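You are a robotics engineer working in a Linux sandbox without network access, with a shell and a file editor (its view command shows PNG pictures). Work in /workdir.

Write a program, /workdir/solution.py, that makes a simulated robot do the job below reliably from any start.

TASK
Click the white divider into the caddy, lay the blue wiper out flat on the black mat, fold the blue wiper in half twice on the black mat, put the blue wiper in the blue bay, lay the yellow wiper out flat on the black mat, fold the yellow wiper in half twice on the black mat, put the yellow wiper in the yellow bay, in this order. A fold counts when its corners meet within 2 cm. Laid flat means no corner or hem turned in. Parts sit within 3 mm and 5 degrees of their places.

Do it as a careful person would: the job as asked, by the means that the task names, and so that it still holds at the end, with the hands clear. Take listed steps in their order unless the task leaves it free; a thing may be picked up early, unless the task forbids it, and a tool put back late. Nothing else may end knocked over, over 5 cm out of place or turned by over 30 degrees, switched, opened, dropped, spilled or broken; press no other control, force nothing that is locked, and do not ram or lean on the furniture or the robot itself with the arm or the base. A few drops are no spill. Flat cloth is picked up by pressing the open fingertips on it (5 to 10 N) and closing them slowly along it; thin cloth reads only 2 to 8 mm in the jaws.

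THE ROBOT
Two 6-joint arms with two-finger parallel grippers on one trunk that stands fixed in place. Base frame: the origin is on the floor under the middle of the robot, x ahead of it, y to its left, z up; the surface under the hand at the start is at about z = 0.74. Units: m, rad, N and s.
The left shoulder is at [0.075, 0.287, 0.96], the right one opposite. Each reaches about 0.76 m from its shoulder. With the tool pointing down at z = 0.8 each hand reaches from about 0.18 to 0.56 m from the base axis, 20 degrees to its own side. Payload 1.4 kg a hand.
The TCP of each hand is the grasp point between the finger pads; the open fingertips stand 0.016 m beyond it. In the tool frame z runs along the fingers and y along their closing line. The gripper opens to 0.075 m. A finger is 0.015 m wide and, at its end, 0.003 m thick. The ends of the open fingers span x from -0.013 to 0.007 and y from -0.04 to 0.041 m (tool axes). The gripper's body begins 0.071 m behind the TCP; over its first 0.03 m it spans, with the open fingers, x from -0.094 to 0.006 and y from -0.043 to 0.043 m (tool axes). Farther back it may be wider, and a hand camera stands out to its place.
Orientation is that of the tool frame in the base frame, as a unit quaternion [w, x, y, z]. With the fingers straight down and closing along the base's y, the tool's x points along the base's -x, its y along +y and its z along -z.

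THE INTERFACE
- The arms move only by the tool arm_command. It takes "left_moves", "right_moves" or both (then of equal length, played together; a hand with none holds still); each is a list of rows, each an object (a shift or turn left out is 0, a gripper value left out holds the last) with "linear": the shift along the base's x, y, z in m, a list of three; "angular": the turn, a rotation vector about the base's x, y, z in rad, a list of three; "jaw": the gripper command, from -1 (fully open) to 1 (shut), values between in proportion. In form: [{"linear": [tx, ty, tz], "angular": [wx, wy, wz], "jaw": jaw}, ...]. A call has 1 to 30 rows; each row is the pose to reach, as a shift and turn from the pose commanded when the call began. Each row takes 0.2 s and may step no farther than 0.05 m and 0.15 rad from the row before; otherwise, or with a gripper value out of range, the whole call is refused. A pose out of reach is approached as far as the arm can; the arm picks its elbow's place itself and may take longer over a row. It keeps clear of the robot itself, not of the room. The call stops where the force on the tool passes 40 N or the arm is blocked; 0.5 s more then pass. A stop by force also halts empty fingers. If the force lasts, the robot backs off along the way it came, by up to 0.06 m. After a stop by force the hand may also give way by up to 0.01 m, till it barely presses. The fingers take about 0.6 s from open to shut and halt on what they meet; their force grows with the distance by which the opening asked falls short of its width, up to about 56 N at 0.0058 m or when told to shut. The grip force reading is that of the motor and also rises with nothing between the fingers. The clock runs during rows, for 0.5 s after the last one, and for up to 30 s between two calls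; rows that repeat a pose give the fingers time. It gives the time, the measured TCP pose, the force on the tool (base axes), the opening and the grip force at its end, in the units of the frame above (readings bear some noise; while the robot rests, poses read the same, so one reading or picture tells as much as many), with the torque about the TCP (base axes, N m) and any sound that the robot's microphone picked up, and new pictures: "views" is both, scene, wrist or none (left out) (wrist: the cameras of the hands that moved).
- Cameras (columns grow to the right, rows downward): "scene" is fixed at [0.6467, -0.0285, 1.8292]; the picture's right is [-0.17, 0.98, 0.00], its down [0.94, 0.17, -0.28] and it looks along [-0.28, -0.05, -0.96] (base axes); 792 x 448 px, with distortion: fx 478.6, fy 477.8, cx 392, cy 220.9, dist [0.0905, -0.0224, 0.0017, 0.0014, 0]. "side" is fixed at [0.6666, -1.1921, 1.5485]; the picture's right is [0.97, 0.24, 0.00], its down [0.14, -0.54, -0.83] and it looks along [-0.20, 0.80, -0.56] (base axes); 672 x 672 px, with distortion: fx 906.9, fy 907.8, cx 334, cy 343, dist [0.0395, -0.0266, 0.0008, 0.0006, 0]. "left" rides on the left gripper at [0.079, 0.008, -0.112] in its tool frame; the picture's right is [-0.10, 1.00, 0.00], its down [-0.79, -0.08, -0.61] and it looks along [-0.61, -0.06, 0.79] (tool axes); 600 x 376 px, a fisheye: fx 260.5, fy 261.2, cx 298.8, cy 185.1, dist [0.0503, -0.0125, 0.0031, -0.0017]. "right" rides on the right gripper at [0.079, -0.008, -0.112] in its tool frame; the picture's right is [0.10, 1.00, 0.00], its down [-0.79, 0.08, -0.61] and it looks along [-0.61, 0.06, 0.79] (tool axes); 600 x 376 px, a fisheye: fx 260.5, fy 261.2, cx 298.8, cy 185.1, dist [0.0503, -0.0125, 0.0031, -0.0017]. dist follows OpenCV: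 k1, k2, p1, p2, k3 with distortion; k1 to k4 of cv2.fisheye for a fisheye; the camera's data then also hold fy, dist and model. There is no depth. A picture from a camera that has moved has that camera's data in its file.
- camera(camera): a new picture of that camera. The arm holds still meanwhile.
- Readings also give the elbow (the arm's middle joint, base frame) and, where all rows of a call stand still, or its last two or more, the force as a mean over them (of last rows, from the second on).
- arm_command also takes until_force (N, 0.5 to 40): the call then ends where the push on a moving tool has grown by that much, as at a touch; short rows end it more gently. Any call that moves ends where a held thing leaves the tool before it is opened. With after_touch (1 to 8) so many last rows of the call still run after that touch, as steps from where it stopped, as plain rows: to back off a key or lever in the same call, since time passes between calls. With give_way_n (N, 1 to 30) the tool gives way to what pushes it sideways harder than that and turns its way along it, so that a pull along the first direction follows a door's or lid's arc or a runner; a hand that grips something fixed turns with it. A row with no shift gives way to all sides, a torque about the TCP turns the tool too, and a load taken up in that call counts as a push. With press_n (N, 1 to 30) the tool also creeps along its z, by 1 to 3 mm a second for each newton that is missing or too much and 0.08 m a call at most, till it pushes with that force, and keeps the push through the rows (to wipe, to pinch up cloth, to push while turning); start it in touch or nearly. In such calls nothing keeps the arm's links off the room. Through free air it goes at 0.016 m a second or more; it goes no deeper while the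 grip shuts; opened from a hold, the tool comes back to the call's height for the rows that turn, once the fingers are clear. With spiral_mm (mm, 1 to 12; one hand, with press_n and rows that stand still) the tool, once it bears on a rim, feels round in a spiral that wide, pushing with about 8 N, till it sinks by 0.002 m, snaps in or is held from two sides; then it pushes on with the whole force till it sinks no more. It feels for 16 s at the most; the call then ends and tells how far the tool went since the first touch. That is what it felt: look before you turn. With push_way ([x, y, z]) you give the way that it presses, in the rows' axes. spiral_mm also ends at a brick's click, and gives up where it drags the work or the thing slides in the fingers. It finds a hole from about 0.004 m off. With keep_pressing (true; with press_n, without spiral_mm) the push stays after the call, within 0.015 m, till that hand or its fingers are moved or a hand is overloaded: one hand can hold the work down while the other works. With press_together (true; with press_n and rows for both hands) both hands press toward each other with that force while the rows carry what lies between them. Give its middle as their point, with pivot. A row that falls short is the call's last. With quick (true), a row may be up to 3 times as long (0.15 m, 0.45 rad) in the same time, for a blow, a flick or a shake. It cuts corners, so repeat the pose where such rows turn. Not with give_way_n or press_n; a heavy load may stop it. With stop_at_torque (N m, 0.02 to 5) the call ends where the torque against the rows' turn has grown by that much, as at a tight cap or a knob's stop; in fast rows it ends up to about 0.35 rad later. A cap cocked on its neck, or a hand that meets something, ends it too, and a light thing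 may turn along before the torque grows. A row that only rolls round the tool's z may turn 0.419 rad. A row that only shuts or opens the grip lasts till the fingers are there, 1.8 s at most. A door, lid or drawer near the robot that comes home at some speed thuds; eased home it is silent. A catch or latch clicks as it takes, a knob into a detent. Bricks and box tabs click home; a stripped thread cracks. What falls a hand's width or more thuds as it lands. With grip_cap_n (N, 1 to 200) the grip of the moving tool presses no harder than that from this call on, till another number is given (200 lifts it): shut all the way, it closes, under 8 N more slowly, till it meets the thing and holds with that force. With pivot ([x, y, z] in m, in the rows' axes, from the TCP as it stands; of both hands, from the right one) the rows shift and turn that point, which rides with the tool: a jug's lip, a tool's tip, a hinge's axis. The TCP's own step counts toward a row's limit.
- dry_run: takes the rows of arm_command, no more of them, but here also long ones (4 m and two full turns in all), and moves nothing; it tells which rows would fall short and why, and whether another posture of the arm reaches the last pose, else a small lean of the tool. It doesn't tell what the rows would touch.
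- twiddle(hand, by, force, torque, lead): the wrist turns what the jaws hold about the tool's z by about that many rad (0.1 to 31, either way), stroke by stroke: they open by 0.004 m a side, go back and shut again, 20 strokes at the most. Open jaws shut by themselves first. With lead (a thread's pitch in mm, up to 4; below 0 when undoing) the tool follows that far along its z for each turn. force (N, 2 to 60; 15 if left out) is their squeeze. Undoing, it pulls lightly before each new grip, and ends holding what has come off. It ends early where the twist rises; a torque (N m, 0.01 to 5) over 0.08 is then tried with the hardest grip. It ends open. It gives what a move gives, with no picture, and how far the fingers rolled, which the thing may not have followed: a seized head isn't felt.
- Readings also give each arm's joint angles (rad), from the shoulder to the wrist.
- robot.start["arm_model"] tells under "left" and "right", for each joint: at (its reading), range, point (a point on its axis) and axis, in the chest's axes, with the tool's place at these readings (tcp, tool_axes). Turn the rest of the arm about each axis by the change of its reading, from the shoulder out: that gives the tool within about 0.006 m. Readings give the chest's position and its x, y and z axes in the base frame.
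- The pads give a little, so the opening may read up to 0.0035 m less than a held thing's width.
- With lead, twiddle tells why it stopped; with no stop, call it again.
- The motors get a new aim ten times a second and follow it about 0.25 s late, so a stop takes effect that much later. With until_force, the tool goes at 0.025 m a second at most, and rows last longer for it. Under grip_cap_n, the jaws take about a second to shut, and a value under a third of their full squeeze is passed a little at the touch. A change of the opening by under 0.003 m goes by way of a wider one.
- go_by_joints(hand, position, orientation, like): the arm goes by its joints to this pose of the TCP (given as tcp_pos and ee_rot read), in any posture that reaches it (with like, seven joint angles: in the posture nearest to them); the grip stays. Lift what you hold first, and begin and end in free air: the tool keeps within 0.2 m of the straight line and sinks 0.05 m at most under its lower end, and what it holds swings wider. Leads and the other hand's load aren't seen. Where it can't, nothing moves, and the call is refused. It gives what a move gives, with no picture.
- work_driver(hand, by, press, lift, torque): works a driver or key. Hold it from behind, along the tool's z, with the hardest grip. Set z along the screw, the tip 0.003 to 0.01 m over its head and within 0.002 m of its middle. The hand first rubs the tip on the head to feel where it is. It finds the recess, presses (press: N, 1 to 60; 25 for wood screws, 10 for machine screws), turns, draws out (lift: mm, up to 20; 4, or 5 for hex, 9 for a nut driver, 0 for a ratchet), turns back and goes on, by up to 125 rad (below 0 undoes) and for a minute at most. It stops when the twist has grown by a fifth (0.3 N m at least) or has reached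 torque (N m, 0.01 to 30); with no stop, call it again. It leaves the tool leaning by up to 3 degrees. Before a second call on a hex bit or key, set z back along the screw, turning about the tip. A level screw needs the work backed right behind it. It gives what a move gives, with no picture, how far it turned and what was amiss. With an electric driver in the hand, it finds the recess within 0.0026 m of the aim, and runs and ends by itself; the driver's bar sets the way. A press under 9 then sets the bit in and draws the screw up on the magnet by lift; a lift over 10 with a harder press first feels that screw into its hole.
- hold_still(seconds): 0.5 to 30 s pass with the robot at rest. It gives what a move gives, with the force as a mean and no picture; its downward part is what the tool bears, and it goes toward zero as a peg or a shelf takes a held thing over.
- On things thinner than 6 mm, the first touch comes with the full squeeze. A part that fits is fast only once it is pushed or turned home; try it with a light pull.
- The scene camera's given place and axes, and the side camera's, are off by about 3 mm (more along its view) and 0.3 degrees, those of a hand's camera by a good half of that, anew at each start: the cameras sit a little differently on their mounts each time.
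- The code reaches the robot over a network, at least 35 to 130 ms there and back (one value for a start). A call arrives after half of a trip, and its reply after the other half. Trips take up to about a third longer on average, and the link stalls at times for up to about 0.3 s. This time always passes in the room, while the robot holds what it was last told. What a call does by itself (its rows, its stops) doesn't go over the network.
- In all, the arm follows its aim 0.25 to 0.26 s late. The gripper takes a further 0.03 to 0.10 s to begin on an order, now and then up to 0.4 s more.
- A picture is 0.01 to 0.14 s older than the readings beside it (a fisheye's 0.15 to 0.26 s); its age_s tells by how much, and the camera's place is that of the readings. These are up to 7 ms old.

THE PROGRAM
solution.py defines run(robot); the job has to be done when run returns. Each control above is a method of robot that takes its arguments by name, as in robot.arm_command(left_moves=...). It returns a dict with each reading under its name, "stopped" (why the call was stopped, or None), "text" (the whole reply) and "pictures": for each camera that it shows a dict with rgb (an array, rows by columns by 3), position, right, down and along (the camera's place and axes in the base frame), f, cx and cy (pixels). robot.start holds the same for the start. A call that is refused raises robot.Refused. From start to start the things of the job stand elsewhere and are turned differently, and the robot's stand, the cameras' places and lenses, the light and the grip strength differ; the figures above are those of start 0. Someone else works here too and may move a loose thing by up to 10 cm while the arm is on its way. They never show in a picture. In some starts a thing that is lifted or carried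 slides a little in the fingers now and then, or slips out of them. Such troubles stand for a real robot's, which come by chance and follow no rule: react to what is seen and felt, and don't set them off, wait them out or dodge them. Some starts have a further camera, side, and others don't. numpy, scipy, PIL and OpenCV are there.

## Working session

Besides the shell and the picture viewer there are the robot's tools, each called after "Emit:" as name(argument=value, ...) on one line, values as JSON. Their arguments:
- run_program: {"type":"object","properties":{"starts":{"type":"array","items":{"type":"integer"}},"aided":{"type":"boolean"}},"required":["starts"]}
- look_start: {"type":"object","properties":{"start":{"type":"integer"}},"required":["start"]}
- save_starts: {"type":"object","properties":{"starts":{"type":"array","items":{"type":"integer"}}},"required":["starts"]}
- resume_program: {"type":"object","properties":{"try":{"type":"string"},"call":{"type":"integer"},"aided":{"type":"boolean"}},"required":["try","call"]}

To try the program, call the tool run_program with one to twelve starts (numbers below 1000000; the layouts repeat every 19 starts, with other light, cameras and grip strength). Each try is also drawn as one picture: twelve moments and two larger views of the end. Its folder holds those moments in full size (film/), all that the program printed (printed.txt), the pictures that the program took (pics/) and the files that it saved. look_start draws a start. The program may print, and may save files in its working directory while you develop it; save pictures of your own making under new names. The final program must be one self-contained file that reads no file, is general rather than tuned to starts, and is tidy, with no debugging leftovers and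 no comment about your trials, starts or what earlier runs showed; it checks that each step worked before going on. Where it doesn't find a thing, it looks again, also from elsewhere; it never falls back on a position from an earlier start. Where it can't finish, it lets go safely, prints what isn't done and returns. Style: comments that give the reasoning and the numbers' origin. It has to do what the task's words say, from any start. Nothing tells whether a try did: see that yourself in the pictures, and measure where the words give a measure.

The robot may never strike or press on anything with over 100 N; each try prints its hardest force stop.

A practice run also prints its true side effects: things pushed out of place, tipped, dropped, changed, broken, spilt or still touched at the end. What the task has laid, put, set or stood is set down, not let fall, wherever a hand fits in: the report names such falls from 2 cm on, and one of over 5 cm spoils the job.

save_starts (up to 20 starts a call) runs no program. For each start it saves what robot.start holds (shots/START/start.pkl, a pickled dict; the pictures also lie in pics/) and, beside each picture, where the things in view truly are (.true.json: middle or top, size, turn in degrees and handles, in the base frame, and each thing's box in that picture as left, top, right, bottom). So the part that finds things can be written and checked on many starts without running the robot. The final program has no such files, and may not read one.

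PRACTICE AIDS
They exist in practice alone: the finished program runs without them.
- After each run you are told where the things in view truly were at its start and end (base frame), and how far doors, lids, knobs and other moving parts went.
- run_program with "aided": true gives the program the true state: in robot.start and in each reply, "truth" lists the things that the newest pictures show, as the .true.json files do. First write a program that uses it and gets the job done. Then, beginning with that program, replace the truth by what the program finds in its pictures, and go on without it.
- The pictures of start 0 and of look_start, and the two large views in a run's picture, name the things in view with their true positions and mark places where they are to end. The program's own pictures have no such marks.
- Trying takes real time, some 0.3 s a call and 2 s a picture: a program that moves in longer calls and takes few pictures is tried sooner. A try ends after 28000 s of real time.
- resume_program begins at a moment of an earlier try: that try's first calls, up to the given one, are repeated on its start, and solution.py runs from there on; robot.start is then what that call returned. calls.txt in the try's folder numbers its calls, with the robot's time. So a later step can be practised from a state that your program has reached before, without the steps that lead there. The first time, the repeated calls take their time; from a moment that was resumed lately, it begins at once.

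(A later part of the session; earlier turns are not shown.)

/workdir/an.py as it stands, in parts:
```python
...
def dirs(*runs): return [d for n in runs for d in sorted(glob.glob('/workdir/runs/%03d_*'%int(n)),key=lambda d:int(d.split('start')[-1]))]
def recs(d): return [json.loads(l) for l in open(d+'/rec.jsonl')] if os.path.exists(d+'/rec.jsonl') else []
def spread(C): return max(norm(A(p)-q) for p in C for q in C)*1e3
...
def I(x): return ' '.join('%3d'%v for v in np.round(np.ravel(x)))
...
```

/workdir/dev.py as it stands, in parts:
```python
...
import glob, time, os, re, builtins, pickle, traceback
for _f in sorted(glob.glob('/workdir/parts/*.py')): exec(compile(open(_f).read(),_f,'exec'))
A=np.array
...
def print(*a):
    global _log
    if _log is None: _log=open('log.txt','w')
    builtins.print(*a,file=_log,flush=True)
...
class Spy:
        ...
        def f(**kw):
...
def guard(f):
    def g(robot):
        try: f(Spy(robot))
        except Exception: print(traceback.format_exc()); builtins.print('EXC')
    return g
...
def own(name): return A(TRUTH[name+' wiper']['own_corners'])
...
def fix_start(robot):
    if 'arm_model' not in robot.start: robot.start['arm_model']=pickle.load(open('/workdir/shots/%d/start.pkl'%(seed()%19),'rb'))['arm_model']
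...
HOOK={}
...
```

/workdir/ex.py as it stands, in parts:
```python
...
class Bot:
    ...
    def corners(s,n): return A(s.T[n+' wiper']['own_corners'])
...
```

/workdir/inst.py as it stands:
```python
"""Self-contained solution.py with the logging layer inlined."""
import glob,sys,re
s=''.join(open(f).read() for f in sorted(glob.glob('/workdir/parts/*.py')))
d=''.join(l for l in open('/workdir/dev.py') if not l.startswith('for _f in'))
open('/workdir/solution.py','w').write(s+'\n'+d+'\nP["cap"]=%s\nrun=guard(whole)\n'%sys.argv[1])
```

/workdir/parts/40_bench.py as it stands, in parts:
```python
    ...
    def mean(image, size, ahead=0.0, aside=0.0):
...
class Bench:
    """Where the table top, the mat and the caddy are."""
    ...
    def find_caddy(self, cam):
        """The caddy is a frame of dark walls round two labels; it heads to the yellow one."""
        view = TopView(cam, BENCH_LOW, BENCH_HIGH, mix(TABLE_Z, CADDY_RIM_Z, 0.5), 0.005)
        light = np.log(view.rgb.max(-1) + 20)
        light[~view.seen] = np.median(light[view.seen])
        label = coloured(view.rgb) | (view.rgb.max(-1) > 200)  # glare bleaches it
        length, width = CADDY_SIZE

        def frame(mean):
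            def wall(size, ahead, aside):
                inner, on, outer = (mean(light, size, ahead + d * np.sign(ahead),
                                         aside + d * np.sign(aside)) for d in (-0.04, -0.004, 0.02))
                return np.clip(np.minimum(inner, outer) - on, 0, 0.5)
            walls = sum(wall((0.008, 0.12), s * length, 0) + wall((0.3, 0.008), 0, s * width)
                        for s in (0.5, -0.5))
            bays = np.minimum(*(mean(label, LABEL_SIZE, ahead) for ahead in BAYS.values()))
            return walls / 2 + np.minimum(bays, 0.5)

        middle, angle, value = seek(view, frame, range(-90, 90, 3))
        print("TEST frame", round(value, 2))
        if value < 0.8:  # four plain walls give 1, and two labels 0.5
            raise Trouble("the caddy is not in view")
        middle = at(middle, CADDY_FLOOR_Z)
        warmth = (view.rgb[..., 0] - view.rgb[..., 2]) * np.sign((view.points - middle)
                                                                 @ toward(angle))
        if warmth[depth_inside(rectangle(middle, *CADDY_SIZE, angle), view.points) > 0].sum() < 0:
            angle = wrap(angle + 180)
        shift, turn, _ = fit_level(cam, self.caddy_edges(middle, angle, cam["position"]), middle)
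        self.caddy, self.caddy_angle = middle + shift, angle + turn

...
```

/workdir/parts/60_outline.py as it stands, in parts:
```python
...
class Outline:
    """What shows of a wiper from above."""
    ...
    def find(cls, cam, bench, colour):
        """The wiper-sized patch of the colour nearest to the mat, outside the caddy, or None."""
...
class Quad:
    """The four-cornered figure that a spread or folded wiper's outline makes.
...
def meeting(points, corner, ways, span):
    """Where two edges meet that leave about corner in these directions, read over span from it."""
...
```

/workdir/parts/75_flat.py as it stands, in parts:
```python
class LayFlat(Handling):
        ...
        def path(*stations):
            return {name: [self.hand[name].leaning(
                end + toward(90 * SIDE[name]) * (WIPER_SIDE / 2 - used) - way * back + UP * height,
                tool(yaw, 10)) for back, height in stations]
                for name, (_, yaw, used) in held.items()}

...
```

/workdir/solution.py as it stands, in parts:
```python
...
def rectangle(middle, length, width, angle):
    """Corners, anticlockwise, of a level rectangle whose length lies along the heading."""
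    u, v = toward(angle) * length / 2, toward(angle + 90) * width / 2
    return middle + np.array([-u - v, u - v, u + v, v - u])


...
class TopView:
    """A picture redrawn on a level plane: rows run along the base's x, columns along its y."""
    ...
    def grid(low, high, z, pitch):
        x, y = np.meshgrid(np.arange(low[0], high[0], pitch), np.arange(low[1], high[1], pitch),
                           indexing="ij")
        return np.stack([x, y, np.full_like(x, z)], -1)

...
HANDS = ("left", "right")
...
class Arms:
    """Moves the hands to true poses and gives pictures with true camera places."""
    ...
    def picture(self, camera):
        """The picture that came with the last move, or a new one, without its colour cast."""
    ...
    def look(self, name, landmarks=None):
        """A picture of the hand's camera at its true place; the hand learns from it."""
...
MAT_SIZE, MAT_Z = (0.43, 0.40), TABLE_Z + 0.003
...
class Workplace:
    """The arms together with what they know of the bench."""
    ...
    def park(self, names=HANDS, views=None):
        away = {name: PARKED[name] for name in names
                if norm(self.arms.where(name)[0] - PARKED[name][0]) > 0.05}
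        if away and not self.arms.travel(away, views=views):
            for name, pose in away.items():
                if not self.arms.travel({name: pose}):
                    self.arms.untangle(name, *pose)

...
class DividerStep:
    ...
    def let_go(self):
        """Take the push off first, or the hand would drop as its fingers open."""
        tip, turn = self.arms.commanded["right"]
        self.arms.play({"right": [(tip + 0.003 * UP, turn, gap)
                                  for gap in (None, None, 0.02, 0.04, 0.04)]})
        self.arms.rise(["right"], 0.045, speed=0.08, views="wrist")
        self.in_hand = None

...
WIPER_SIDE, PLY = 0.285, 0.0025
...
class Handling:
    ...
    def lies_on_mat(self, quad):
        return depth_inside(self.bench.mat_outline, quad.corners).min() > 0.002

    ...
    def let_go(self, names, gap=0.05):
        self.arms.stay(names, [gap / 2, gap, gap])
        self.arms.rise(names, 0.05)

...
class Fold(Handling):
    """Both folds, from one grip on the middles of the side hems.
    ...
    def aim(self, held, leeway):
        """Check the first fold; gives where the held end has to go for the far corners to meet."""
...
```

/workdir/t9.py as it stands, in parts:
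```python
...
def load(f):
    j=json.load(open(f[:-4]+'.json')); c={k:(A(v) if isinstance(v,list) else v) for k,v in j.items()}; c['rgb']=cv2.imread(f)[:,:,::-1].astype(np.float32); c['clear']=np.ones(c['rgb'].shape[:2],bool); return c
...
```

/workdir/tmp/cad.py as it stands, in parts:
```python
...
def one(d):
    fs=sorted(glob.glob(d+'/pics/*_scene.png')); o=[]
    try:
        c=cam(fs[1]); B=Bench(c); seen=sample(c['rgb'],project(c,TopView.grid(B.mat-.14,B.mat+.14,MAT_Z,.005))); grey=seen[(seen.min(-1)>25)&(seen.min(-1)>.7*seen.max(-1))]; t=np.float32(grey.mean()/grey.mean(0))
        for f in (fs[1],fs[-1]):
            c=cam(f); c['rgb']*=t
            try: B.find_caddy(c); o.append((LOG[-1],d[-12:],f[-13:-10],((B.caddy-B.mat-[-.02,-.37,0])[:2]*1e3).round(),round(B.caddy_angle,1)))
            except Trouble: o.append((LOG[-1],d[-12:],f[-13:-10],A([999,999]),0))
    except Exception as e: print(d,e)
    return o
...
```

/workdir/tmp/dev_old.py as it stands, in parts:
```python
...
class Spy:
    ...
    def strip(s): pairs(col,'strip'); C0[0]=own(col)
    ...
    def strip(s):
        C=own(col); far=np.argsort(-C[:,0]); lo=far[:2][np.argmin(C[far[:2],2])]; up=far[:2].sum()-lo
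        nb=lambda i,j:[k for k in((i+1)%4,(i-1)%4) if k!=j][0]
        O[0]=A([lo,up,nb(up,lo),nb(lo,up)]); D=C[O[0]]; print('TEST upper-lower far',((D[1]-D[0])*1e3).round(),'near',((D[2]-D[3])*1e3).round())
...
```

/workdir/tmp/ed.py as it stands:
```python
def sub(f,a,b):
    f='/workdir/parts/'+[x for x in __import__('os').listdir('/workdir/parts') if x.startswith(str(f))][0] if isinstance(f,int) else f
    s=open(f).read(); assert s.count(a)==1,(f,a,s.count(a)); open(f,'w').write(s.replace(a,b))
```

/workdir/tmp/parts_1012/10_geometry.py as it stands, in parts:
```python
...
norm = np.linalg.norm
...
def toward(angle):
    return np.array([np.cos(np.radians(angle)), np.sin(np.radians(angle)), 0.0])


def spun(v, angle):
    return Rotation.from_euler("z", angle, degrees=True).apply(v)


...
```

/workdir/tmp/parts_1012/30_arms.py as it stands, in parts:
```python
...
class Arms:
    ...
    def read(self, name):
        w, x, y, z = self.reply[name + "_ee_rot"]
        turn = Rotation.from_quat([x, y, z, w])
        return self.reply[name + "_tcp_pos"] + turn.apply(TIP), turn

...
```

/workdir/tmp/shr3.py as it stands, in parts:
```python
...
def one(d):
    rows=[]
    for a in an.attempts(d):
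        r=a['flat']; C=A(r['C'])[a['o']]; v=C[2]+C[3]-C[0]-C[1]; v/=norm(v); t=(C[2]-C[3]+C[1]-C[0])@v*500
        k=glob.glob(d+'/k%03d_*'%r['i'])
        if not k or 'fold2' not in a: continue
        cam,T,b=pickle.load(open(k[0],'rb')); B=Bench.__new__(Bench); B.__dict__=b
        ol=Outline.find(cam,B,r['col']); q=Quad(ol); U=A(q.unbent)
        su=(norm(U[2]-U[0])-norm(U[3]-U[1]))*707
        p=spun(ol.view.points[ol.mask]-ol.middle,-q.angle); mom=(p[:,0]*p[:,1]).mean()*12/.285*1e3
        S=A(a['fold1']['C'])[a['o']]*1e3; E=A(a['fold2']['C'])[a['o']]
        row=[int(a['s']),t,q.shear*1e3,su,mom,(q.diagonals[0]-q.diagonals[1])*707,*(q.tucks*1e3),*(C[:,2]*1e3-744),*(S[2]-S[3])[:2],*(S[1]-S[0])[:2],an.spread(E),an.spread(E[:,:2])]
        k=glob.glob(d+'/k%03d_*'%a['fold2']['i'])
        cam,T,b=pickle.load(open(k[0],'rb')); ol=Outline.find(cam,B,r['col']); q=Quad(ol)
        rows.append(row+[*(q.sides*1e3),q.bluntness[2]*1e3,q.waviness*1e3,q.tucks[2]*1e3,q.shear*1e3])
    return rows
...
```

View /workdir/tmp/a.png

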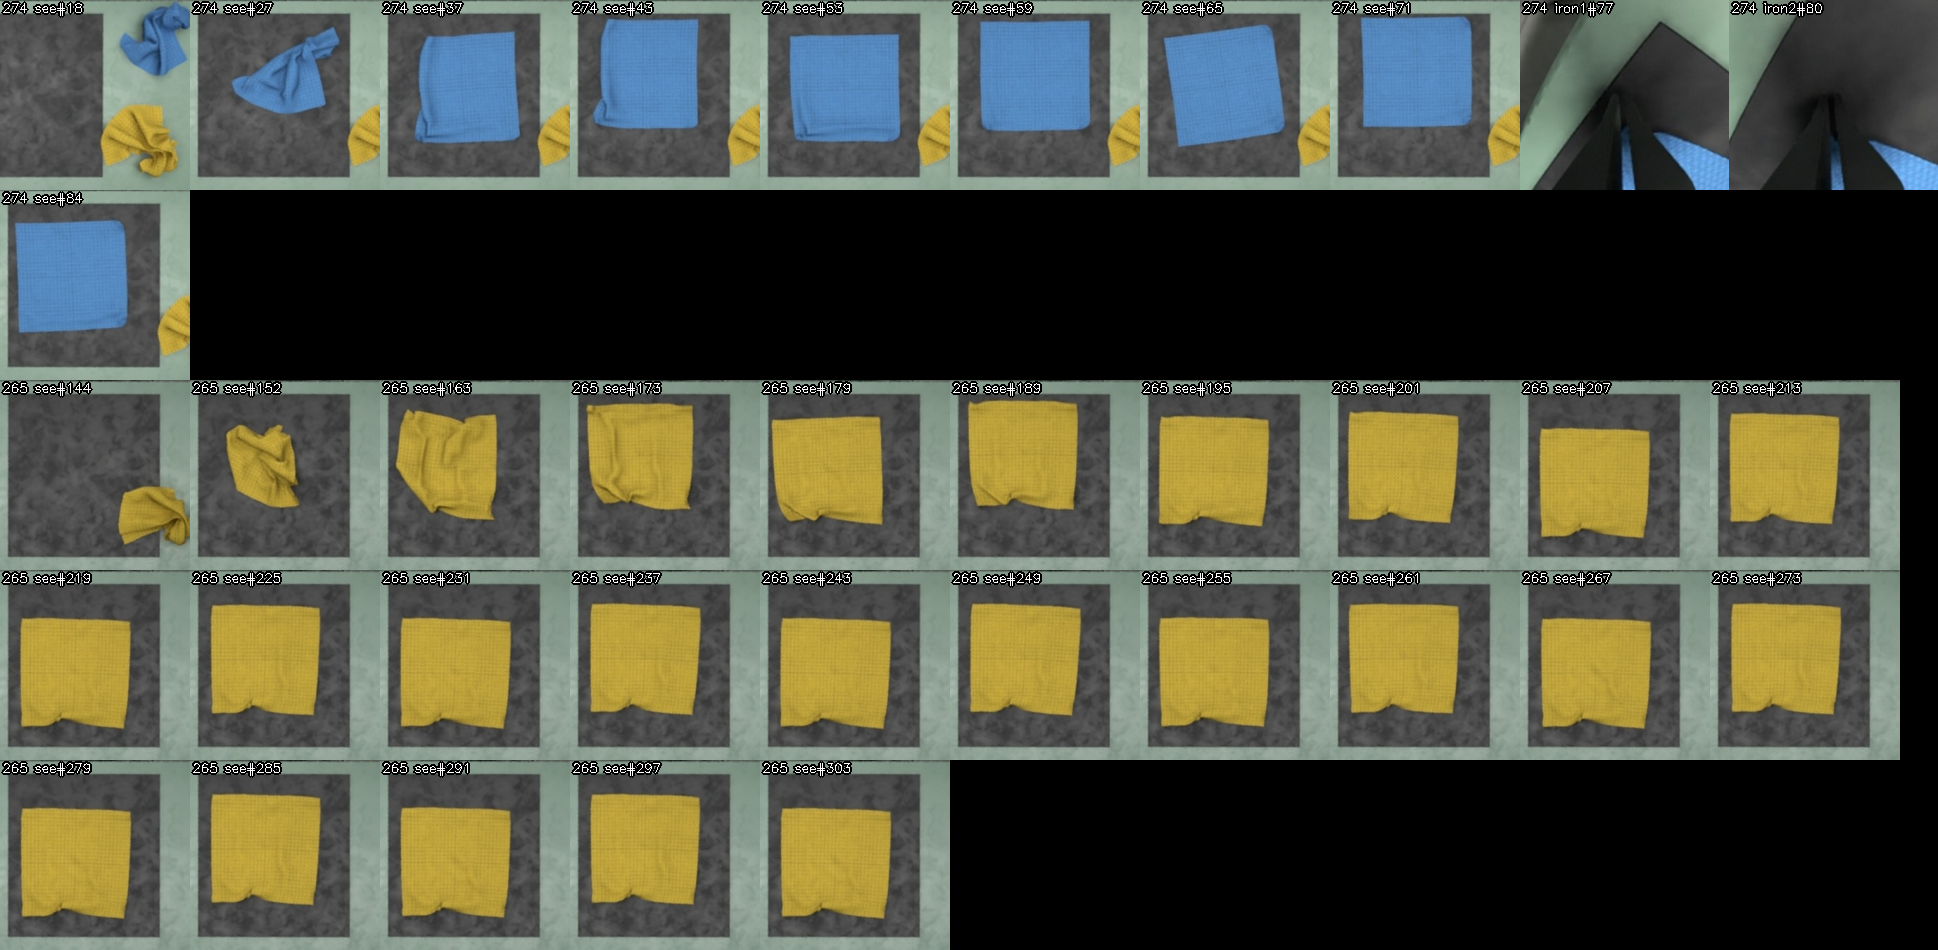

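```bash
cd /workdir; cat > tmp/cl.py <<'E'
import sys; sys.path.insert(0,'/workdir')
import an,json,cv2,numpy as np,glob,pickle,os,re
cv2.setNumThreads(1)
exec(''.join(open(f).read() for f in sorted(glob.glob('/workdir/parts/*.py'))))
A=np.array
def one(d):
    out=[]; fs=sorted(glob.glob(d+'/pics/*_scene.png')); G=[cv2.imread(f)[...,::-1].astype(np.float32) for f in fs]
    for a in attempts(d):
        if 'fold2' not in a: continue
        c2,_,b=pickle.load(open(glob.glob(d+'/k%03d_*'%a['fold2']['i'])[0],'rb')); g=c2['rgb'].astype(np.float32)
        n=np.argmax([np.corrcoef(g[::3,::3,1].ravel(),x[::3,::3,1].ravel())[0,1] for x in G]); c=dict(c2,rgb=G[n-1]*(g.mean((0,1))/G[n].mean((0,1))))
        B=Bench.__new__(Bench); B.__dict__=b; o1=Outline.find(c,B,a['col']); o2=Outline.find(c2,B,a['col']); q=Quad(o2)
        ways=[-toward(q.angle+90),-toward(q.angle)]
        k1=meeting(o1.points,q.corners[2],ways,(.022,.07)); k1=meeting(o1.points,k1,ways,(.022,.07)); k2=meeting(o2.points,k1,ways,(.022,.07))
        def ext(o): p=o.points[norm(o.points-k1,axis=1)<.04]; return spun(p-k1,-q.angle).max(0)[:2]
        s='%s%s meet %s ext %s par %s'%(d[-3:],a['col'][0],an.I((k2-k1)[:2]*1e3),an.I((ext(o2)-ext(o1))*1e3),an.I(5*(k1-c['position'])[:2]/(c['position'][2]-.75)))
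        if 'C' in a['flat']:
            C=A(a['flat']['C']); C=C-C.mean(0); O=np.argsort(np.arctan2(C[:,1],C[:,0]))
            for l in ('down','fold2'):
                S=A(a[l]['C'])[O]*1e3; s+=' | %s %s'%(l,an.I((S[:2].mean(0)-S[2:].mean(0))[:2]))
            s+=' | bottom moved '+an.I((S[2:].mean(0)-A(a['fold1']['C'])[O][2:].mean(0)*1e3)[:2])
            if 'stow' in a:
                S=A(a['stow']['C'])[O]*1e3; s+=' | stow '+an.I((S[:2].mean(0)-S[2:].mean(0))[:2])
        out.append(s)
    return out
def attempts(d):
    out=[]
    for r in an.recs(d):
        if r['l']=='flat': out.append(dict(col=r['col']))
        if out and out[-1]['col']==r['col']: out[-1][r['l']]=r
    return out
from multiprocessing import Pool
print('\n'.join(sum(Pool(os.cpu_count()).map(one,an.dirs(*sys.argv[1:])),[])))
E
time python3 tmp/cl.py 296 298; grep -n "down\|swung" dev.py inst.py | head; grep -A12 "TEST shift" runs/298_start267/log.txt | cut -c1-200 | head -14
```

```text
252b meet   1   4 ext   0   4 par   1   2 | down   4   5 | fold2   4   4 | bottom moved  -1   2 | stow   6   2
252y meet   2   7 ext   1   7 par   1   2 | down  10  -8 | fold2  10  -8 | bottom moved  -7   6 | stow  10  -7
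253b meet   1   4 ext  -1   5 par  -1  -1 | down   4  -4 | fold2   4  -4 | bottom moved  -5   6 | stow   4  -7
253y meet  -3   3 ext  -3   2 par  -1  -1 | down   4   0 | fold2   4  -1 | bottom moved  -3   3 | stow   4   0
254b meet   0   3 ext  -1   2 par  -1   1 | down  -2   2 | fold2  -1   2 | bottom moved   0   2 | stow   1   0
254y meet   0   4 ext   0   4 par  -1   1 | down  -6   6 | fold2  -6   5 | bottom moved   0   2 | stow  -5   4
255b meet  -2  17 ext  -1  12 par   1   2 | down  -5   4 | fold2  -5   4 | bottom moved   0   3 | stow  -7   2
255y meet  -1   5 ext  -1   5 par   1   2 | down   4  -2 | fold2   4   0 | bottom moved  -4   4 | stow   2   0
257b meet  -2   8 ext  -2   6 par  -1   1 | down  -2  12 | fold2  -2  11 | bottom moved  -2   4 | stow   0   6
257y meet  -3  12 ext  -2  13 par  -1   1 | down  -6  14 | fold2  -6  14 | bottom moved  -2   1 | stow  -6  10
259b meet   0   3 ext   0   2 par   1  -1 | down   2   4 | fold2   2   4 | bottom moved   0   0 | stow   2   2
259y meet  -1   7 ext  -2   4 par   1  -1 | down  -2  -8 | fold2  -3  -8 | bottom moved  -1   3 | stow  -6  -4
260b meet  -3   4 ext  -2   2 par  -1   0 | down   8   4 | fold2   8   4 | bottom moved  -2   2 | stow   9   7
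260y meet  -1   1 ext   0   1 par  -1   1 | down  -4  -2 | fold2  -4  -2 | bottom moved  -1   2 | stow   0   2
261b meet   0   1 ext   0   0 par   0   0 | down   0   0 | fold2   0  -1 | bottom moved   0   0 | stow   0  -1
261y meet  -3   5 ext  -2   5 par   0   0 | down  -3   5 | fold2  -3   6 | bottom moved   0   2 | stow   0   3
262b meet  -4   5 ext  -4   6 par  -1   0 | down   2   1 | fold2   2   0 | bottom moved  -5   4 | stow   2  -1
262y meet  -6   7 ext  -5   6 par  -1   0 | down  -1   2 | fold2  -1   2 | bottom moved  -4   6 | stow   0   1
263b meet  -3   7 ext  -5   6 par  -1   0 | down   0   0 | fold2   0   0 | bottom moved  -5   6 | stow   0   1
263y meet  -1   5 ext   0   5 par  -1   0 | down  -4   8 | fold2  -4   6 | bottom moved   0   3 | stow   0   5
264b meet  -1   8 ext  -2   6 par  -1   2
264y meet  -2   4 ext  -3   3 par  -1   2
265b meet  -7   6 ext  -3   5 par  -1   0
266b meet  -1   1 ext   0   1 par  -1   0
266y meet  -1   1 ext  -2   2 par  -1   0
267b meet   1   3 ext   1   2 par  -1   0
267y meet  -2   2 ext  -1   2 par  -1   0
268b meet   0   2 ext  -1   1 par   1   0
268y meet  -2   6 ext  -2   4 par   1   0
269b meet  -6   7 ext  -2   5 par   2   1
269y meet  -1   2 ext  -2   3 par   2   1
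270b meet  -4   3 ext  -3   2 par  -1   0
270y meet   0   3 ext  -1   3 par  -1   0
271b meet   4   8 ext   2   6 par   0   1
271y meet   3   9 ext   1   9 par   0   2
272b meet   4   4 ext   3   5 par   2   2
272b meet   3  14 ext   2  15 par   2   2
272y meet   2   6 ext   2   6 par   2   2
273b meet   0   8 ext   0   5 par   0  -1
273y meet  -1   8 ext  -1  11 par   0  -1
274b meet  -6   9 ext  -6   6 par   0   1
274y meet  -3   6 ext  -1   8 par   0   1
275b meet   0   3 ext   0   1 par   0  -1
275y meet  -4   8 ext  -4   7 par   0   0
dev.py:93:def swung(s,k): rec(s,'swung',tip=s.arms.where('right')[0],k=k)
dev.py:97:HOOK.update(flat=quadrec('flat',0.19),fold1=lambda s,h:rec(s,'fold1',hand=h,tip=s.arms.where(h)[0]),swung=swung,down=lambda s,h:rec(s,'down',tip=s.arms.where(h)[0]),fold2=quadrec('fold2',0.12),scooped=_scooped,
TEST shift [-2. 10.  0.]
REC 13 swung
#72 d_neatly/swing/carry/glide t240(+3.6) | r [0.3674, 0.085, 0.764] F[1.66, 3.2, -1.21] gap 2.2 g54
REC 14 down
#73 da>/fold_neatly/swing/stay t241(+1.6) | r [0.3671, 0.0856, 0.7642] F[0.66, 1.25, -0.66] gap 24.0 g0
#74 eatly/swing/withdraw/glide t243(+2.0) | r [0.3208, 0.0896, 0.8166] F[1.5, 5.4, -1.9] gap 24.0 g0
#75 overview/park/travel/glide t250(+6.6) | r [0.1238, -0.5578, 0.9428] F[-0.55, 1.43, -0.98] gap 24.0 g0
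REC 15 fold2
Done: lay out and fold the blue wiper
TEST frame 1.49
REC 16 stow
TEST stage -3 [0.     0.     0.0025]
#77 a>/take/touch/travel/glide t263(+13.0) | l [0.4217, 0.0076, 0.8331] F[-2.34, 0.93, 0.04] gap 74.8 g0
--
real	0m24.177s
user	0m24.188s
sys	0m4.396s
```

```bash
cd /workdir; python3 - <<'E'
import an,numpy as np,re
A=np.array
rows=[]
for d in an.dirs(283,284,285,286,287,288,289,290,291,292,293,295,296):
    sh=re.findall(r'TEST shift \[(.*?)\]',open(d+'/log.txt').read()); k=0
    try: AT=an.attempts(d)
    except KeyError: continue
    for a in AT:
        if 'swung' not in a or 'fold2' not in a: continue
        g=lambda l:A(a[l]['C'])[a['o']]*1e3
        s=A(sh[k].split(),float)[:2] if k<len(sh) else A([0,0]); k+=1
        b=[(g(l)[2:].mean(0)-g('fold1')[2:].mean(0))[:2] for l in ('swung','fold2')]; S=g('fold2'); e=(S[:2].mean(0)-S[2:].mean(0))[:2]
        t=(A(a['down']['tip'])-A(a['swung']['k']))[:2]*1e3
        rows.append([*b[0],*b[1],*e,*s,*t,a['down']['tip'][2]*1e3-743,a['swung']['tip'][2]*1e3-743,an.spread(S/1e3),int(d.split('/')[-1][:3]),int(a['s'])])
R=A(rows)
print('bottom@135 | @end | top-bottom | shift | tip-goal | z down, swung | spread')
for r in R[np.argsort(R[:,4]-R[:,5])]: print(' |'.join(an.I(r[i:i+2]) for i in range(0,12,2)),'|',an.I(r[12:]))
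np.set_printoptions(linewidth=200,suppress=True,precision=2)
print(R.mean(0)[:13]); print(R.std(0)[:13]); print(np.corrcoef(R[:,:13].T)[2:6])
E
```

```text
bottom@135 | @end | top-bottom | shift | tip-goal | z down, swung | spread
  0   0 | -2   1 | -6  14 | -5  14 |  1  -1 | 19  50 |  21 296 257
  0   0 | -1   2 | -5  10 | -4  10 |  1  -1 | 17  50 |  17 289 229
  0   0 | -2   4 | -2  11 | -6  18 |  0  -1 | 18  48 |  19 296 257
  0   0 |  0   2 | -6   5 | -3  15 |  1  -2 | 19  50 |  13 296 254
  0   0 |  0   3 | -4   6 | -6  20 |  0  -3 | 17  49 |  16 296 263
  0   0 |  0   3 | -5   4 | -6  12 |  1  -1 | 20  48 |  22 296 255
  0   0 |  0   2 | -3   6 | -6  12 |  1   0 | 18  49 |  10 296 261
  0   0 |  0   4 | -1   4 |  3  10 |  1  -2 | 19  51 |   7 289 223
  0   0 |  0   1 |  2   6 | -1  14 |  3  -1 | 18  48 |  13 289 221
  0   0 | -1   2 | -3   0 |  2  14 |  2  -3 | 18  49 |  15 289 230
  0   0 |  0   0 |  2   4 | -5  13 |  2  -2 | 18  47 |  10 296 259
  0   0 |  0   2 | -1   2 | -5  12 |  2  -3 | 18  46 |  13 296 254
  0   0 | -1   1 |  4   6 | -1  15 |  2  -3 | 18  49 |  12 289 236
  0   0 | -4   6 | -1   2 | -9  11 |  0  -2 | 18  48 |   8 296 262
  0   0 |  0   2 |  2   4 | -2  14 |  2  -2 | 20  51 |  11 289 220
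  0   0 | -1   2 | -4  -2 | -4  11 |  1  -2 | 19  49 |   7 296 260
  0   0 | -2   2 | 11  12 | -2  20 |  1  -1 | 18  47 |  31 289 228
  0   0 | -5   6 |  0   0 |-10  15 |  1  -1 | 16  47 |   8 296 263
  0   0 |  0   0 |  0  -1 | -6  10 |  2  -2 | 18  45 |  13 296 261
  0   0 | -1   2 |  4   4 | -5  15 |  2  -1 | 17  41 |  12 296 252
  0   0 | -5   4 |  2   0 | -7  12 |  2  -1 | 19  46 |   9 296 262
  0   0 |  0   4 |  0  -1 | -7  13 |  2   0 | 18  49 |   8 289 227
  0   0 |  0   1 |  2  -1 | -4  11 |  1  -2 | 20  47 |  10 289 227
  0   0 | -4   4 |  6   3 | -4  12 |  1  -3 | 20  50 |  18 289 224
  0   0 | -2   2 |  8   4 | -5  14 | -1  -4 | 19  47 |  25 296 260
  0   0 | -4   3 | 10   6 |  2  20 |  3   0 | 16  46 |  27 289 233
  0   0 | -4   4 |  2  -2 | -3  12 |  1  -2 | 19  48 |   8 289 224
  0   0 | -1   4 |  6   2 | -2  11 |  3  -2 | 18  47 |  13 289 226
  0   0 | -4   4 |  4   0 | -3  13 |  1  -2 | 17  47 |  12 296 255
  0   0 | -1   3 | -3  -8 | -3   6 |  0  -3 | 18  50 |  23 296 259
  0   0 | -4   2 | 12   7 |  3  18 |  2   0 | 18  44 |  33 289 223
  0   0 | -3   3 |  4  -1 | -7   8 |  3  -2 | 19  51 |  19 296 253
  0   0 | -4   6 |  8   1 | -3  13 |  3  -2 | 16  49 |  14 289 229
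  0   0 | -5   6 |  4  -4 | -5   8 |  3  -4 | 20  46 |  16 296 253
  0   0 |  0   3 | 13   5 | 14  18 |  0  -3 | 20  49 |  33 289 236
  0   0 |  1   7 |  9   0 |  4  14 |  2  -2 | 19  46 |  14 289 220
  0   0 | -7   6 | 10  -8 | -5   9 |  3  -1 | 16  45 |  17 296 252
[ 0.01  0.09 -1.8   3.08  2.15  2.66 -3.14 13.16  1.49 -1.71 18.32 47.84 15.57]
[0.14 0.2  2.   1.8  5.27 4.62 4.29 3.32 0.98 0.97 1.18 2.02 6.97]
[[-0.13  0.07  1.   -0.54 -0.36  0.31  0.27  0.13 -0.19 -0.03  0.23  0.21 -0.05]
 [ 0.15  0.25 -0.54  1.    0.32 -0.42 -0.03 -0.17  0.12  0.01 -0.14 -0.04 -0.12]
 [ 0.04 -0.02 -0.36  0.32  1.   -0.08  0.49  0.28  0.28 -0.09 -0.09 -0.41  0.47]
 [-0.01  0.18  0.31 -0.42 -0.08  1.    0.16  0.67 -0.22  0.19 -0.03  0.12  0.37]]
```

```bash
cd /workdir; cat inst.py; cat dev.py | cut -c1-260; sed -n '80,92p' runs/298_start267/calls.txt | cut -c1-300; ls runs/298_start267 | head -50 | tr '\n' ' '
```

```text
"""Self-contained solution.py with the logging layer inlined."""
import glob,sys,re
s=''.join(open(f).read() for f in sorted(glob.glob('/workdir/parts/*.py')))
d=''.join(l for l in open('/workdir/dev.py') if not l.startswith('for _f in'))
open('/workdir/solution.py','w').write(s+'\n'+d+'\nP["cap"]=%s\nrun=guard(whole)\n'%sys.argv[1])
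"""Development layer: loads the parts, logs to log.txt, keeps the truth."""
import glob, time, os, re, builtins, pickle, traceback
for _f in sorted(glob.glob('/workdir/parts/*.py')): exec(compile(open(_f).read(),_f,'exec'))
A=np.array
P={}
np.set_printoptions(suppress=True,linewidth=200,precision=4)
_log=None
def print(*a):
    global _log
    if _log is None: _log=open('log.txt','w')
    builtins.print(*a,file=_log,flush=True)
TRUTH={}
class Spy:
    def __init__(s,robot): s.r=robot; s.start=robot.start; s.Refused=robot.Refused; s.n=0; s.t=robot.start.get('t',0); s.keep(robot.start)
    def keep(s,r):
        for x in r.get('truth',[]): TRUTH[x['name']]=x
    def __getattr__(s,name):
        def f(**kw):
            t0=time.time(); r=getattr(s.r,name)(**kw); s.n+=1; s.keep(r)
            if name=='arm_command':
                who='/'.join(x.name for x in traceback.extract_stack()[:-1] if x.name not in('play','g','<module>','_run_code','_run_module_as_main','run','move'))[-26:]
                o=''
                for h in HANDS:
                    if h+'_moves' in kw: o+=' | %s %s F%s gap %.1f g%.0f'%(h[0],r[h+'_tcp_pos'],r.get(h+'_mean force',r[h+'_force']),r[h+'_finger_gap']*1e3,r[h+'_grasp_force'])
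                print('#%d %s t%.0f(+%.1f)'%(s.n,who,r['t'],r['t']-s.t)+o); s.t=r['t']
                for l in r['text'].split('\n'):
                    if not l.startswith(('t:','left_','right_','chest','left joints','right joints','stops so far')): print('      >>',l[:170])
            return r
        return f
_learn=Hand.learn
def learn(s,tip,turn,e,sp):
    g=s.error(tip,turn); _learn(s,tip,turn,e,sp); n=s.error(tip,turn)
    print('   look',s.name[0],np.degrees(n[:3]).round(1),(n[3:]*1e3).round(1),'change',np.degrees(n[:3]-g[:3]).round(1),((n-g)[3:]*1e3).round(1),'sd %.1f'%(np.sqrt(np.diag(sp)[3:].max())*1e3))
Hand.learn=learn
def guard(f):
    def g(robot):
        try: f(Spy(robot))
        except Exception: print(traceback.format_exc()); builtins.print('EXC')
    return g
def seed(): return int(re.search(r'start(\d+)',os.getcwd()).group(1))
def own(name): return A(TRUTH[name+' wiper']['own_corners'])
def show(n):
    t=TRUTH.get(n+' wiper')
    if t: print('   TRUTH',n,t['own_corners'],t['lies_open'],t['top_z'])
_n=[0]
def save(im,label=''):
    im=np.ascontiguousarray(np.clip(im,0,255).astype(np.uint8)); cv2.putText(im,label,(4,im.shape[0]-6),0,0.45,(255,255,255),1)
    _n[0]+=1; cv2.imwrite('s%03d.png'%_n[0],im[:,:,::-1]); print('SNAP',_n[0],label)
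import json
def d_mask(f,name):
    v=(f[...,2]-f[...,0])/(f[...,2]+f[...,0]+20); return v>0.25 if name=='blue' else v<-0.38
def runno(): return int(re.search(r'(\d+)_start',os.getcwd()).group(1))
def must(ok):
    if not ok: raise Trouble('short')
def fix_start(robot):
    if 'arm_model' not in robot.start: robot.start['arm_model']=pickle.load(open('/workdir/shots/%d/start.pkl'%(seed()%19),'rb'))['arm_model']
def spread(C): return max(norm(A(p)-q) for p in C for q in C)*1e3
HOOK={}
def DEBUG(what,s,*a):
    if what in HOOK: HOOK[what](s,*a)
LAST=[None]; _ov=Workplace.overview
def ov(s): LAST[0]=_ov(s); return LAST[0]
Workplace.overview=ov
def rec(s,label,im=None,**kw):
    t=TRUTH.get('%s wiper'%s.colour); _n[0]+=1; d=dict(i=_n[0],l=label,col=s.colour,call=s.arms.robot.n,t=s.arms.reply['t'],gap=[s.arms.gap(h) for h in HANDS],sq=[s.arms.squeeze(h) for h in HANDS],**kw)
    if t: d.update(C=A(t['own_corners'])+s.bench.mat-TRUTH['black mat']['top'],open=t['lies_open'],top=t['top_z'])
    if im is not None: d['im']='p%03d.jpg'%_n[0]; cv2.imwrite(d['im'],np.clip(im,0,255).astype(np.uint8)[...,::-1],[1,92])
    with open('rec.jsonl','a') as f: f.write(json.dumps(d,default=lambda x:np.round(x,4).tolist())+'\n')
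    print('REC',_n[0],label)
def keep(s,c,label):
    pickle.dump((dict(c,rgb=np.clip(c['rgb'],0,255).astype(np.uint8)),dict(TRUTH),s.bench.__dict__),open('k%03d_%s_%s.pkl'%(_n[0],s.colour,label),'wb'))
def top(s,m=None,r=0.25,px=300):
    m=s.bench.mat+[0,0.03+0.15*(s.outline is not None and s.outline.middle[1]>s.bench.mat[1]+0.2),0] if m is None else m
    v=TopView(LAST[0],m-r,m+r,0.746,2*r/px); im=np.clip(v.rgb,0,255).astype(np.uint8)
    if s.colour+' wiper' in TRUTH:
        for p in own(s.colour)+s.bench.mat-TRUTH['black mat']['top']: cv2.circle(im,tuple(np.round(v.cell(p)).astype(int)),1,(255,0,0),-1)
    return im
_see=Handling.see
def see(s):
    o=_see(s)
    if isinstance(s,(LayFlat,ShakeOut)): q=Quad(o); rec(s,'see',top(s),share=o.share,sides=q.sides,blunt=q.bluntness,wav=q.waviness,Q=q.corners,tucks=q.tucks); keep(s,LAST[0],'see')
    return o
Handling.see=see
def quadrec(l,r): return lambda s,q:(rec(s,l,top(s,q.middle,r),share=s.outline.share,sides=q.sides,blunt=q.bluntness,wav=q.waviness,Q=q.corners,angle=q.angle),keep(s,LAST[0],l))
def wrist(l,h='right',crop=np.s_[20:320,130:470]): return lambda s,*a:rec(s,l,s.arms.picture(h)['rgb'][crop]*1.3,tip=s.arms.where(h)[0])
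def _scooped(s,G):
    for h in G:
        if s.arms.gap(h)<0.0008 or isinstance(s,Stow): rec(s,'scoop_'+h[0],s.arms.picture(h)['rgb'][20:320,130:470]*1.3)
def sidepic(s,l,h='right'):
    rec(s,l,s.arms.picture(h)['rgb'][0:376,60:540]*1.3,tip=s.arms.where(h)[0])
    try: c=s.arms.picture('side'); t=s.arms.where(h)[0]; x,y=np.clip(project(c,at(t,(t[2]+0.74)/2)+[0.05,0,0]),110,560).astype(int); rec(s,l+'S',c['rgb'][y-110:y+110,x-110:x+110]*1.3)
    except Exception: pass
def swung(s,k): rec(s,'swung',tip=s.arms.where('right')[0],k=k)
def _pinching(s,poses):
    if isinstance(s,Fold):
        for h in HANDS: rec(s,'pinching_'+h[0],tip=s.arms.where(h)[0],yaw=tool_angles(s.arms.where(h)[1]))
HOOK.update(flat=quadrec('flat',0.19),fold1=lambda s,h:rec(s,'fold1',hand=h,tip=s.arms.where(h)[0]),swung=swung,down=lambda s,h:rec(s,'down',tip=s.arms.where(h)[0]),fold2=quadrec('fold2',0.12),scooped=_scooped,
    pinching=_pinching,wall=wrist('wall'),under=wrist('under'),stow=lambda s,c,oh:(rec(s,'stow',top(s,s.bay+[0,0.15,0],0.28),oh=oh,bay=s.bay),keep(s,c,'stow')))
HOOK['aim']=lambda s,r,l:rec(s,'aim',r=r,left=l)
HOOK['in']=lambda s:rec(s,'in')
HOOK['hung1']=lambda s:rec(s,'hung1')
whole=run
def lab(robot,variants,**kw):
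    """the variant goes by start and colour"""
    P.update(most=0.2,tries=1,rounds=14,stows=5); P.update(kw); LayFlat.ROUNDS=P['rounds']; base=dict(P); w=Workplace(robot); DividerStep(w).run()
    for k,col in enumerate(BAYS):
        i=(seed()+k*(1+seed()//len(variants)%max(len(variants)-1,1)))%len(variants); P.update(base); P.update(variants[i]); print('VARIANT',col,i)
        try:
            if P['tries']>1: fold_neatly(w,col)
            else:
                LayFlat(w,col).run(range(14))
                try: Fold(w,col).run(0)
                except Trouble as t:
                    print('Folding:',t)
                    if 'corners' not in str(t): raise
            Stow(w,col).run(); print('Done:',col)
        except Trouble as t: print('Giving up:',t); return
def bed(robot,cls,col='blue',**kw):
    fix_start(robot); P.update(kw); s=cls(Workplace(robot),col)
    if col=='yellow': s.bench.empty_bays.remove('blue')
    return s
T0=time.time()
class TimeError(Exception): pass
def ov(s):
    if time.time()-T0>P.get('cap',1140): raise TimeError()
    LAST[0]=_ov(s); return LAST[0]
Workplace.overview=ov
for _l in ('iron1','iron2'): HOOK[_l]=(lambda l:lambda s,h:rec(s,l,s.arms.picture(h)['rgb'][50:250,190:410]*1.3,tip=s.arms.where(h)[0]))(_l)
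80 272.4 s arm_command
81 277.4 s arm_command
82 279.5 s arm_command
83 281.3 s arm_command
84 284.4 s arm_command
85 284.5 s camera
86 286.1 s arm_command
87 288.4 s arm_command
88 290.2 s arm_command
89 296.2 s arm_command
90 296.3 s camera
91 303.0 s arm_command
92 303.2 s camera
calls.txt film film.png k001_blue_see.pkl k002_blue_see.pkl k003_blue_see.pkl k004_blue_see.pkl k005_blue_see.pkl k006_blue_see.pkl k007_blue_flat.pkl k015_blue_fold2.pkl k016_blue_stow.pkl k021_blue_stow.pkl k022_yellow_see.pkl k023_yellow_see.pkl k024_yellow_see.pkl k025_yellow_see.pkl k026_yellow_flat.pkl k034_yellow_fold2.pkl k035_yellow_stow.pkl k040_yellow_stow.pkl log.txt p001.jpg p002.jpg p003.jpg p004.jpg p005.jpg p006.jpg p007.jpg p015.jpg p016.jpg p017.jpg p018.jpg p019.jpg p021.jpg p022.jpg p023.jpg p024.jpg p025.jpg p026.jpg p034.jpg p035.jpg p036.jpg p037.jpg p038.jpg p040.jpg pics printed.txt rec.jsonl solution.py 
```

```bash
cd /workdir/tmp; cat > e299.py <<'E'
from ed import sub
sub(75,'''        if not self.curled and (slack or abs(quad.angle) > 10 or not self.lies_on_mat(quad)):
            self.passes, self.retouches = self.passes + 1, self.retouches + 1
            self.curled = self.HEMS[norm(quad.corners - self.place, axis=1).argmax() in (0, 3)]
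        if self.retouches > 4 or''','''        self.retouches += self.unrolled
        if not self.curled and (slack or abs(quad.angle) > 10 or not self.lies_on_mat(quad)):
            self.passes, self.retouches = self.passes + 1, self.retouches + 1
            self.curled = self.HEMS[norm(quad.corners - self.place, axis=1).argmax() in (0, 3)]
        if (self.retouches > 3 and slack) or''')
sub(75,'''            square = rectangle(quad.middle, WIPER_SIDE, WIPER_SIDE, quad.angle)
''','''            # A pucker that has outlasted a stroke gets a wider one.
            width = WIPER_SIDE + 0.015 * (self.retouches - 1)
            square = rectangle(quad.middle, WIPER_SIDE, width, quad.angle)
''')
E
python3 e299.py; cd ..; cp solution.py tmp/sol298.py
for s in 298_start267 298_start274 296_start253; do grep "double/carry" runs/$s/log.txt | sed -n 2p | cut -c1-60; done; grep -n "" runs/298_start267/calls.txt | sed -n '64,72p'; sed -n '96,110p' runs/298_start274/calls.txt
cat > tmp/sw.py <<'E'
import sys; sys.path.insert(0,'/workdir')
import dev,inspect,textwrap
from dev import *
def main(robot):
    todo=open('/workdir/tmp/todo.txt').read().strip().split('\n'); open('/workdir/tmp/todo.txt','w').write('\n'.join(todo[1:])); d,V=eval(todo[0])
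    fix_start(robot); w=Workplace.__new__(Workplace); w.arms=Arms(robot); B=w.bench=Bench.__new__(Bench)
    c,_,B.__dict__=pickle.load(open(sorted(glob.glob('/workdir/runs/%s/k*_flat.pkl'%d))[0],'rb'))
    w.arms.grey_patch=TopView.grid(B.mat-.14,B.mat+.14,MAT_Z,.005); w.arms.landmarks=B.landmarks
    src=textwrap.dedent(inspect.getsource(Fold.swing))
    for a,b in V: assert a in src,a; src=src.replace(a,b)
    ns={}; exec(src,dev.__dict__,ns); f=Fold(w,'blue'); HOOK.clear()
    tips={h:w.arms.look(h)['hand'][0] for h in HANDS}; f.let_go(['left'],.035); w.park(['left'],views='scene'); g=f.aim(tips['right'],.01)
    C=own('blue'); i=sorted(range(4),key=lambda i:C[i,1]); O=sorted(i[:2],key=lambda i:C[i,2])+sorted(i[2:],key=lambda i:-C[i,2]); S0=C[O]*1e3
    ns['swing'](f,tips['right'],tips['left'],g); w.arms.picture('scene'); S=own('blue')[O]*1e3
    builtins.print(V,'\nfold1',S0[2]-S0[3],S0[1]-S0[0],'bottom moved',(S-S0)[2:].mean(0)[:2],'top-bottom',(S[:2].mean(0)-S[2:].mean(0))[:2],(S-S[3])[:3].round().tolist(),'spread',round(spread(S/1e3)))
run=guard(main)
E
cp tmp/sw.py solution.py
cat > tmp/todo.txt <<'E'
'298_start267',[]
'298_start267',[('[0, 20, 155, 180]','[0, 20, 174, 180]'),('(150, 160, 170, 180)','(150, 160, 174, 180)')]
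'298_start267',[('[0.01, 0.05, 0.05, 0.018]','[0.01, 0.035, 0.035, 0.018]')]
E
```

```text
#66 _neatly/double/carry/glide t219(+5.9) | l [0.3633, 0.104
#92 _neatly/double/carry/glide t298(+5.8) | l [0.3673, 0.103
#97 _neatly/double/carry/glide t270(+5.8) | l [0.3723, 0.152
64:64 208.4 s arm_command
65:65 213.2 s arm_command
66:66 219.1 s arm_command
67:67 220.8 s arm_command
68:68 221.8 s arm_command
69:69 228.2 s arm_command
70:70 235.1 s arm_command
71:71 236.1 s arm_command
72:72 239.7 s arm_command
96 313.6 s arm_command
97 314.6 s arm_command
98 318.5 s arm_command
99 320.1 s arm_command
100 322.0 s arm_command
101 328.6 s arm_command
102 328.8 s camera
103 338.6 s arm_command
104 340.6 s arm_command
105 342.4 s arm_command
106 344.4 s arm_command
107 349.8 s arm_command
108 351.8 s arm_command
109 353.6 s arm_command
110 356.6 s arm_command
```

Emit:
resume_program(try="298_start267", call=66, aided=true)

```text
start 267: the program ran to its end; ended at 243 s after 9 calls; force stops 0; side effects: none; picture: runs/299_start267/film.png
truly, at the start (base frame, m): white divider middle [0.438, -0.227, 0.771], turned 1.0 degrees; blue wiper middle [0.395, 0.321, 0.76], its own corners [[0.341, 0.409, 0.741], [0.361, 0.308, 0.741], [0.394, 0.225, 0.741], [0.461, 0.392, 0.743]], 31% lying open; black mat top [0.52, 0.01, 0.743], turned -90.0 degrees; blue bay top [0.406, -0.36, 0.744], turned -90.0 degrees; yellow wiper middle [0.654, 0.312, 0.756], its own corners [[0.636, 0.361, 0.741], [0.703, 0.306, 0.741], [0.707, 0.198, 0.75], [0.52, 0.35, 0.741]], 36% lying open; yellow bay top [0.594, -0.36, 0.744], turned -90.0 degrees; wiper caddy middle [0.5, -0.36, 0.758], turned -90.0 degrees
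truly, at the end (base frame, m): white divider middle [0.5, -0.36, 0.775], turned -90.0 degrees; blue wiper middle [0.423, 0.051, 0.747], its own corners [[0.492, 0.118, 0.75], [0.489, 0.117, 0.749], [0.489, 0.121, 0.745], [0.486, 0.117, 0.744]], 27% lying open; black mat top [0.52, 0.01, 0.743], turned -90.0 degrees; blue bay top [0.406, -0.36, 0.744], turned -90.0 degrees; yellow wiper middle [0.654, 0.312, 0.756], its own corners [[0.636, 0.361, 0.741], [0.703, 0.306, 0.741], [0.707, 0.198, 0.75], [0.52, 0.351, 0.741]], 36% lying open; yellow bay top [0.594, -0.36, 0.744], turned -90.0 degrees
[] 
fold1 [4. 3. 2.] [2. 6. 1.] bottom moved [-3.5  3.5] top-bottom [ 3.  -1.5] [[6.0, 1.0, 6.0], [3.0, 0.0, 5.0], [3.0, 4.0, 1.0]] spread 9
```

Emit:
resume_program(try="298_start267", call=66, aided=true)

```text
start 267: the program ran to its end; ended at 243 s after 9 calls; force stops 0; side effects: none; picture: runs/300_start267/film.png
truly, at the start (base frame, m): white divider middle [0.438, -0.227, 0.771], turned 1.0 degrees; blue wiper middle [0.395, 0.321, 0.76], its own corners [[0.341, 0.409, 0.741], [0.361, 0.308, 0.741], [0.394, 0.225, 0.741], [0.461, 0.392, 0.743]], 31% lying open; black mat top [0.52, 0.01, 0.743], turned -90.0 degrees; blue bay top [0.406, -0.36, 0.744], turned -90.0 degrees; yellow wiper middle [0.654, 0.312, 0.756], its own corners [[0.636, 0.361, 0.741], [0.703, 0.306, 0.741], [0.707, 0.198, 0.75], [0.52, 0.35, 0.741]], 36% lying open; yellow bay top [0.594, -0.36, 0.744], turned -90.0 degrees; wiper caddy middle [0.5, -0.36, 0.758], turned -90.0 degrees
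truly, at the end (base frame, m): white divider middle [0.5, -0.36, 0.775], turned -90.0 degrees; blue wiper middle [0.424, 0.05, 0.748], its own corners [[0.489, 0.121, 0.751], [0.486, 0.12, 0.749], [0.492, 0.118, 0.745], [0.49, 0.114, 0.744]], 27% lying open; black mat top [0.52, 0.01, 0.743], turned -90.0 degrees; blue bay top [0.406, -0.36, 0.744], turned -90.0 degrees; yellow wiper middle [0.654, 0.312, 0.756], its own corners [[0.636, 0.361, 0.741], [0.703, 0.306, 0.741], [0.707, 0.198, 0.75], [0.52, 0.351, 0.741]], 36% lying open; yellow bay top [0.594, -0.36, 0.744], turned -90.0 degrees
[('[0, 20, 155, 180]', '[0, 20, 174, 180]'), ('(150, 160, 170, 180)', '(150, 160, 174, 180)')] 
fold1 [4. 3. 2.] [2. 6. 1.] bottom moved [0.  0.5] top-bottom [-3.5  4.5] [[-1.0, 7.0, 7.0], [-4.0, 6.0, 5.0], [2.0, 4.0, 1.0]] spread 10
```

Emit:
resume_program(try="298_start267", call=66, aided=true)

```text
start 267: the program ran to its end; ended at 244 s after 9 calls; force stops 0; side effects: none; picture: runs/301_start267/film.png
truly, at the start (base frame, m): white divider middle [0.438, -0.227, 0.771], turned 1.0 degrees; blue wiper middle [0.395, 0.321, 0.76], its own corners [[0.341, 0.409, 0.741], [0.361, 0.308, 0.741], [0.394, 0.225, 0.741], [0.461, 0.392, 0.743]], 31% lying open; black mat top [0.52, 0.01, 0.743], turned -90.0 degrees; blue bay top [0.406, -0.36, 0.744], turned -90.0 degrees; yellow wiper middle [0.654, 0.312, 0.756], its own corners [[0.636, 0.361, 0.741], [0.703, 0.306, 0.741], [0.707, 0.198, 0.75], [0.52, 0.35, 0.741]], 36% lying open; yellow bay top [0.594, -0.36, 0.744], turned -90.0 degrees; wiper caddy middle [0.5, -0.36, 0.758], turned -90.0 degrees
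truly, at the end (base frame, m): white divider middle [0.5, -0.36, 0.775], turned -90.0 degrees; blue wiper middle [0.422, 0.052, 0.747], its own corners [[0.492, 0.117, 0.749], [0.488, 0.117, 0.748], [0.485, 0.124, 0.746], [0.483, 0.12, 0.744]], 26% lying open; black mat top [0.52, 0.01, 0.743], turned -90.0 degrees; blue bay top [0.406, -0.36, 0.744], turned -90.0 degrees; yellow wiper middle [0.654, 0.312, 0.756], its own corners [[0.636, 0.361, 0.741], [0.703, 0.306, 0.741], [0.707, 0.198, 0.75], [0.52, 0.351, 0.741]], 36% lying open; yellow bay top [0.594, -0.36, 0.744], turned -90.0 degrees
[('[0.01, 0.05, 0.05, 0.018]', '[0.01, 0.035, 0.035, 0.018]')] 
fold1 [4. 3. 2.] [2. 6. 1.] bottom moved [-7.   6.5] top-bottom [ 6. -5.] [[9.0, -3.0, 5.0], [5.0, -3.0, 4.0], [2.0, 4.0, 2.0]] spread 11
```

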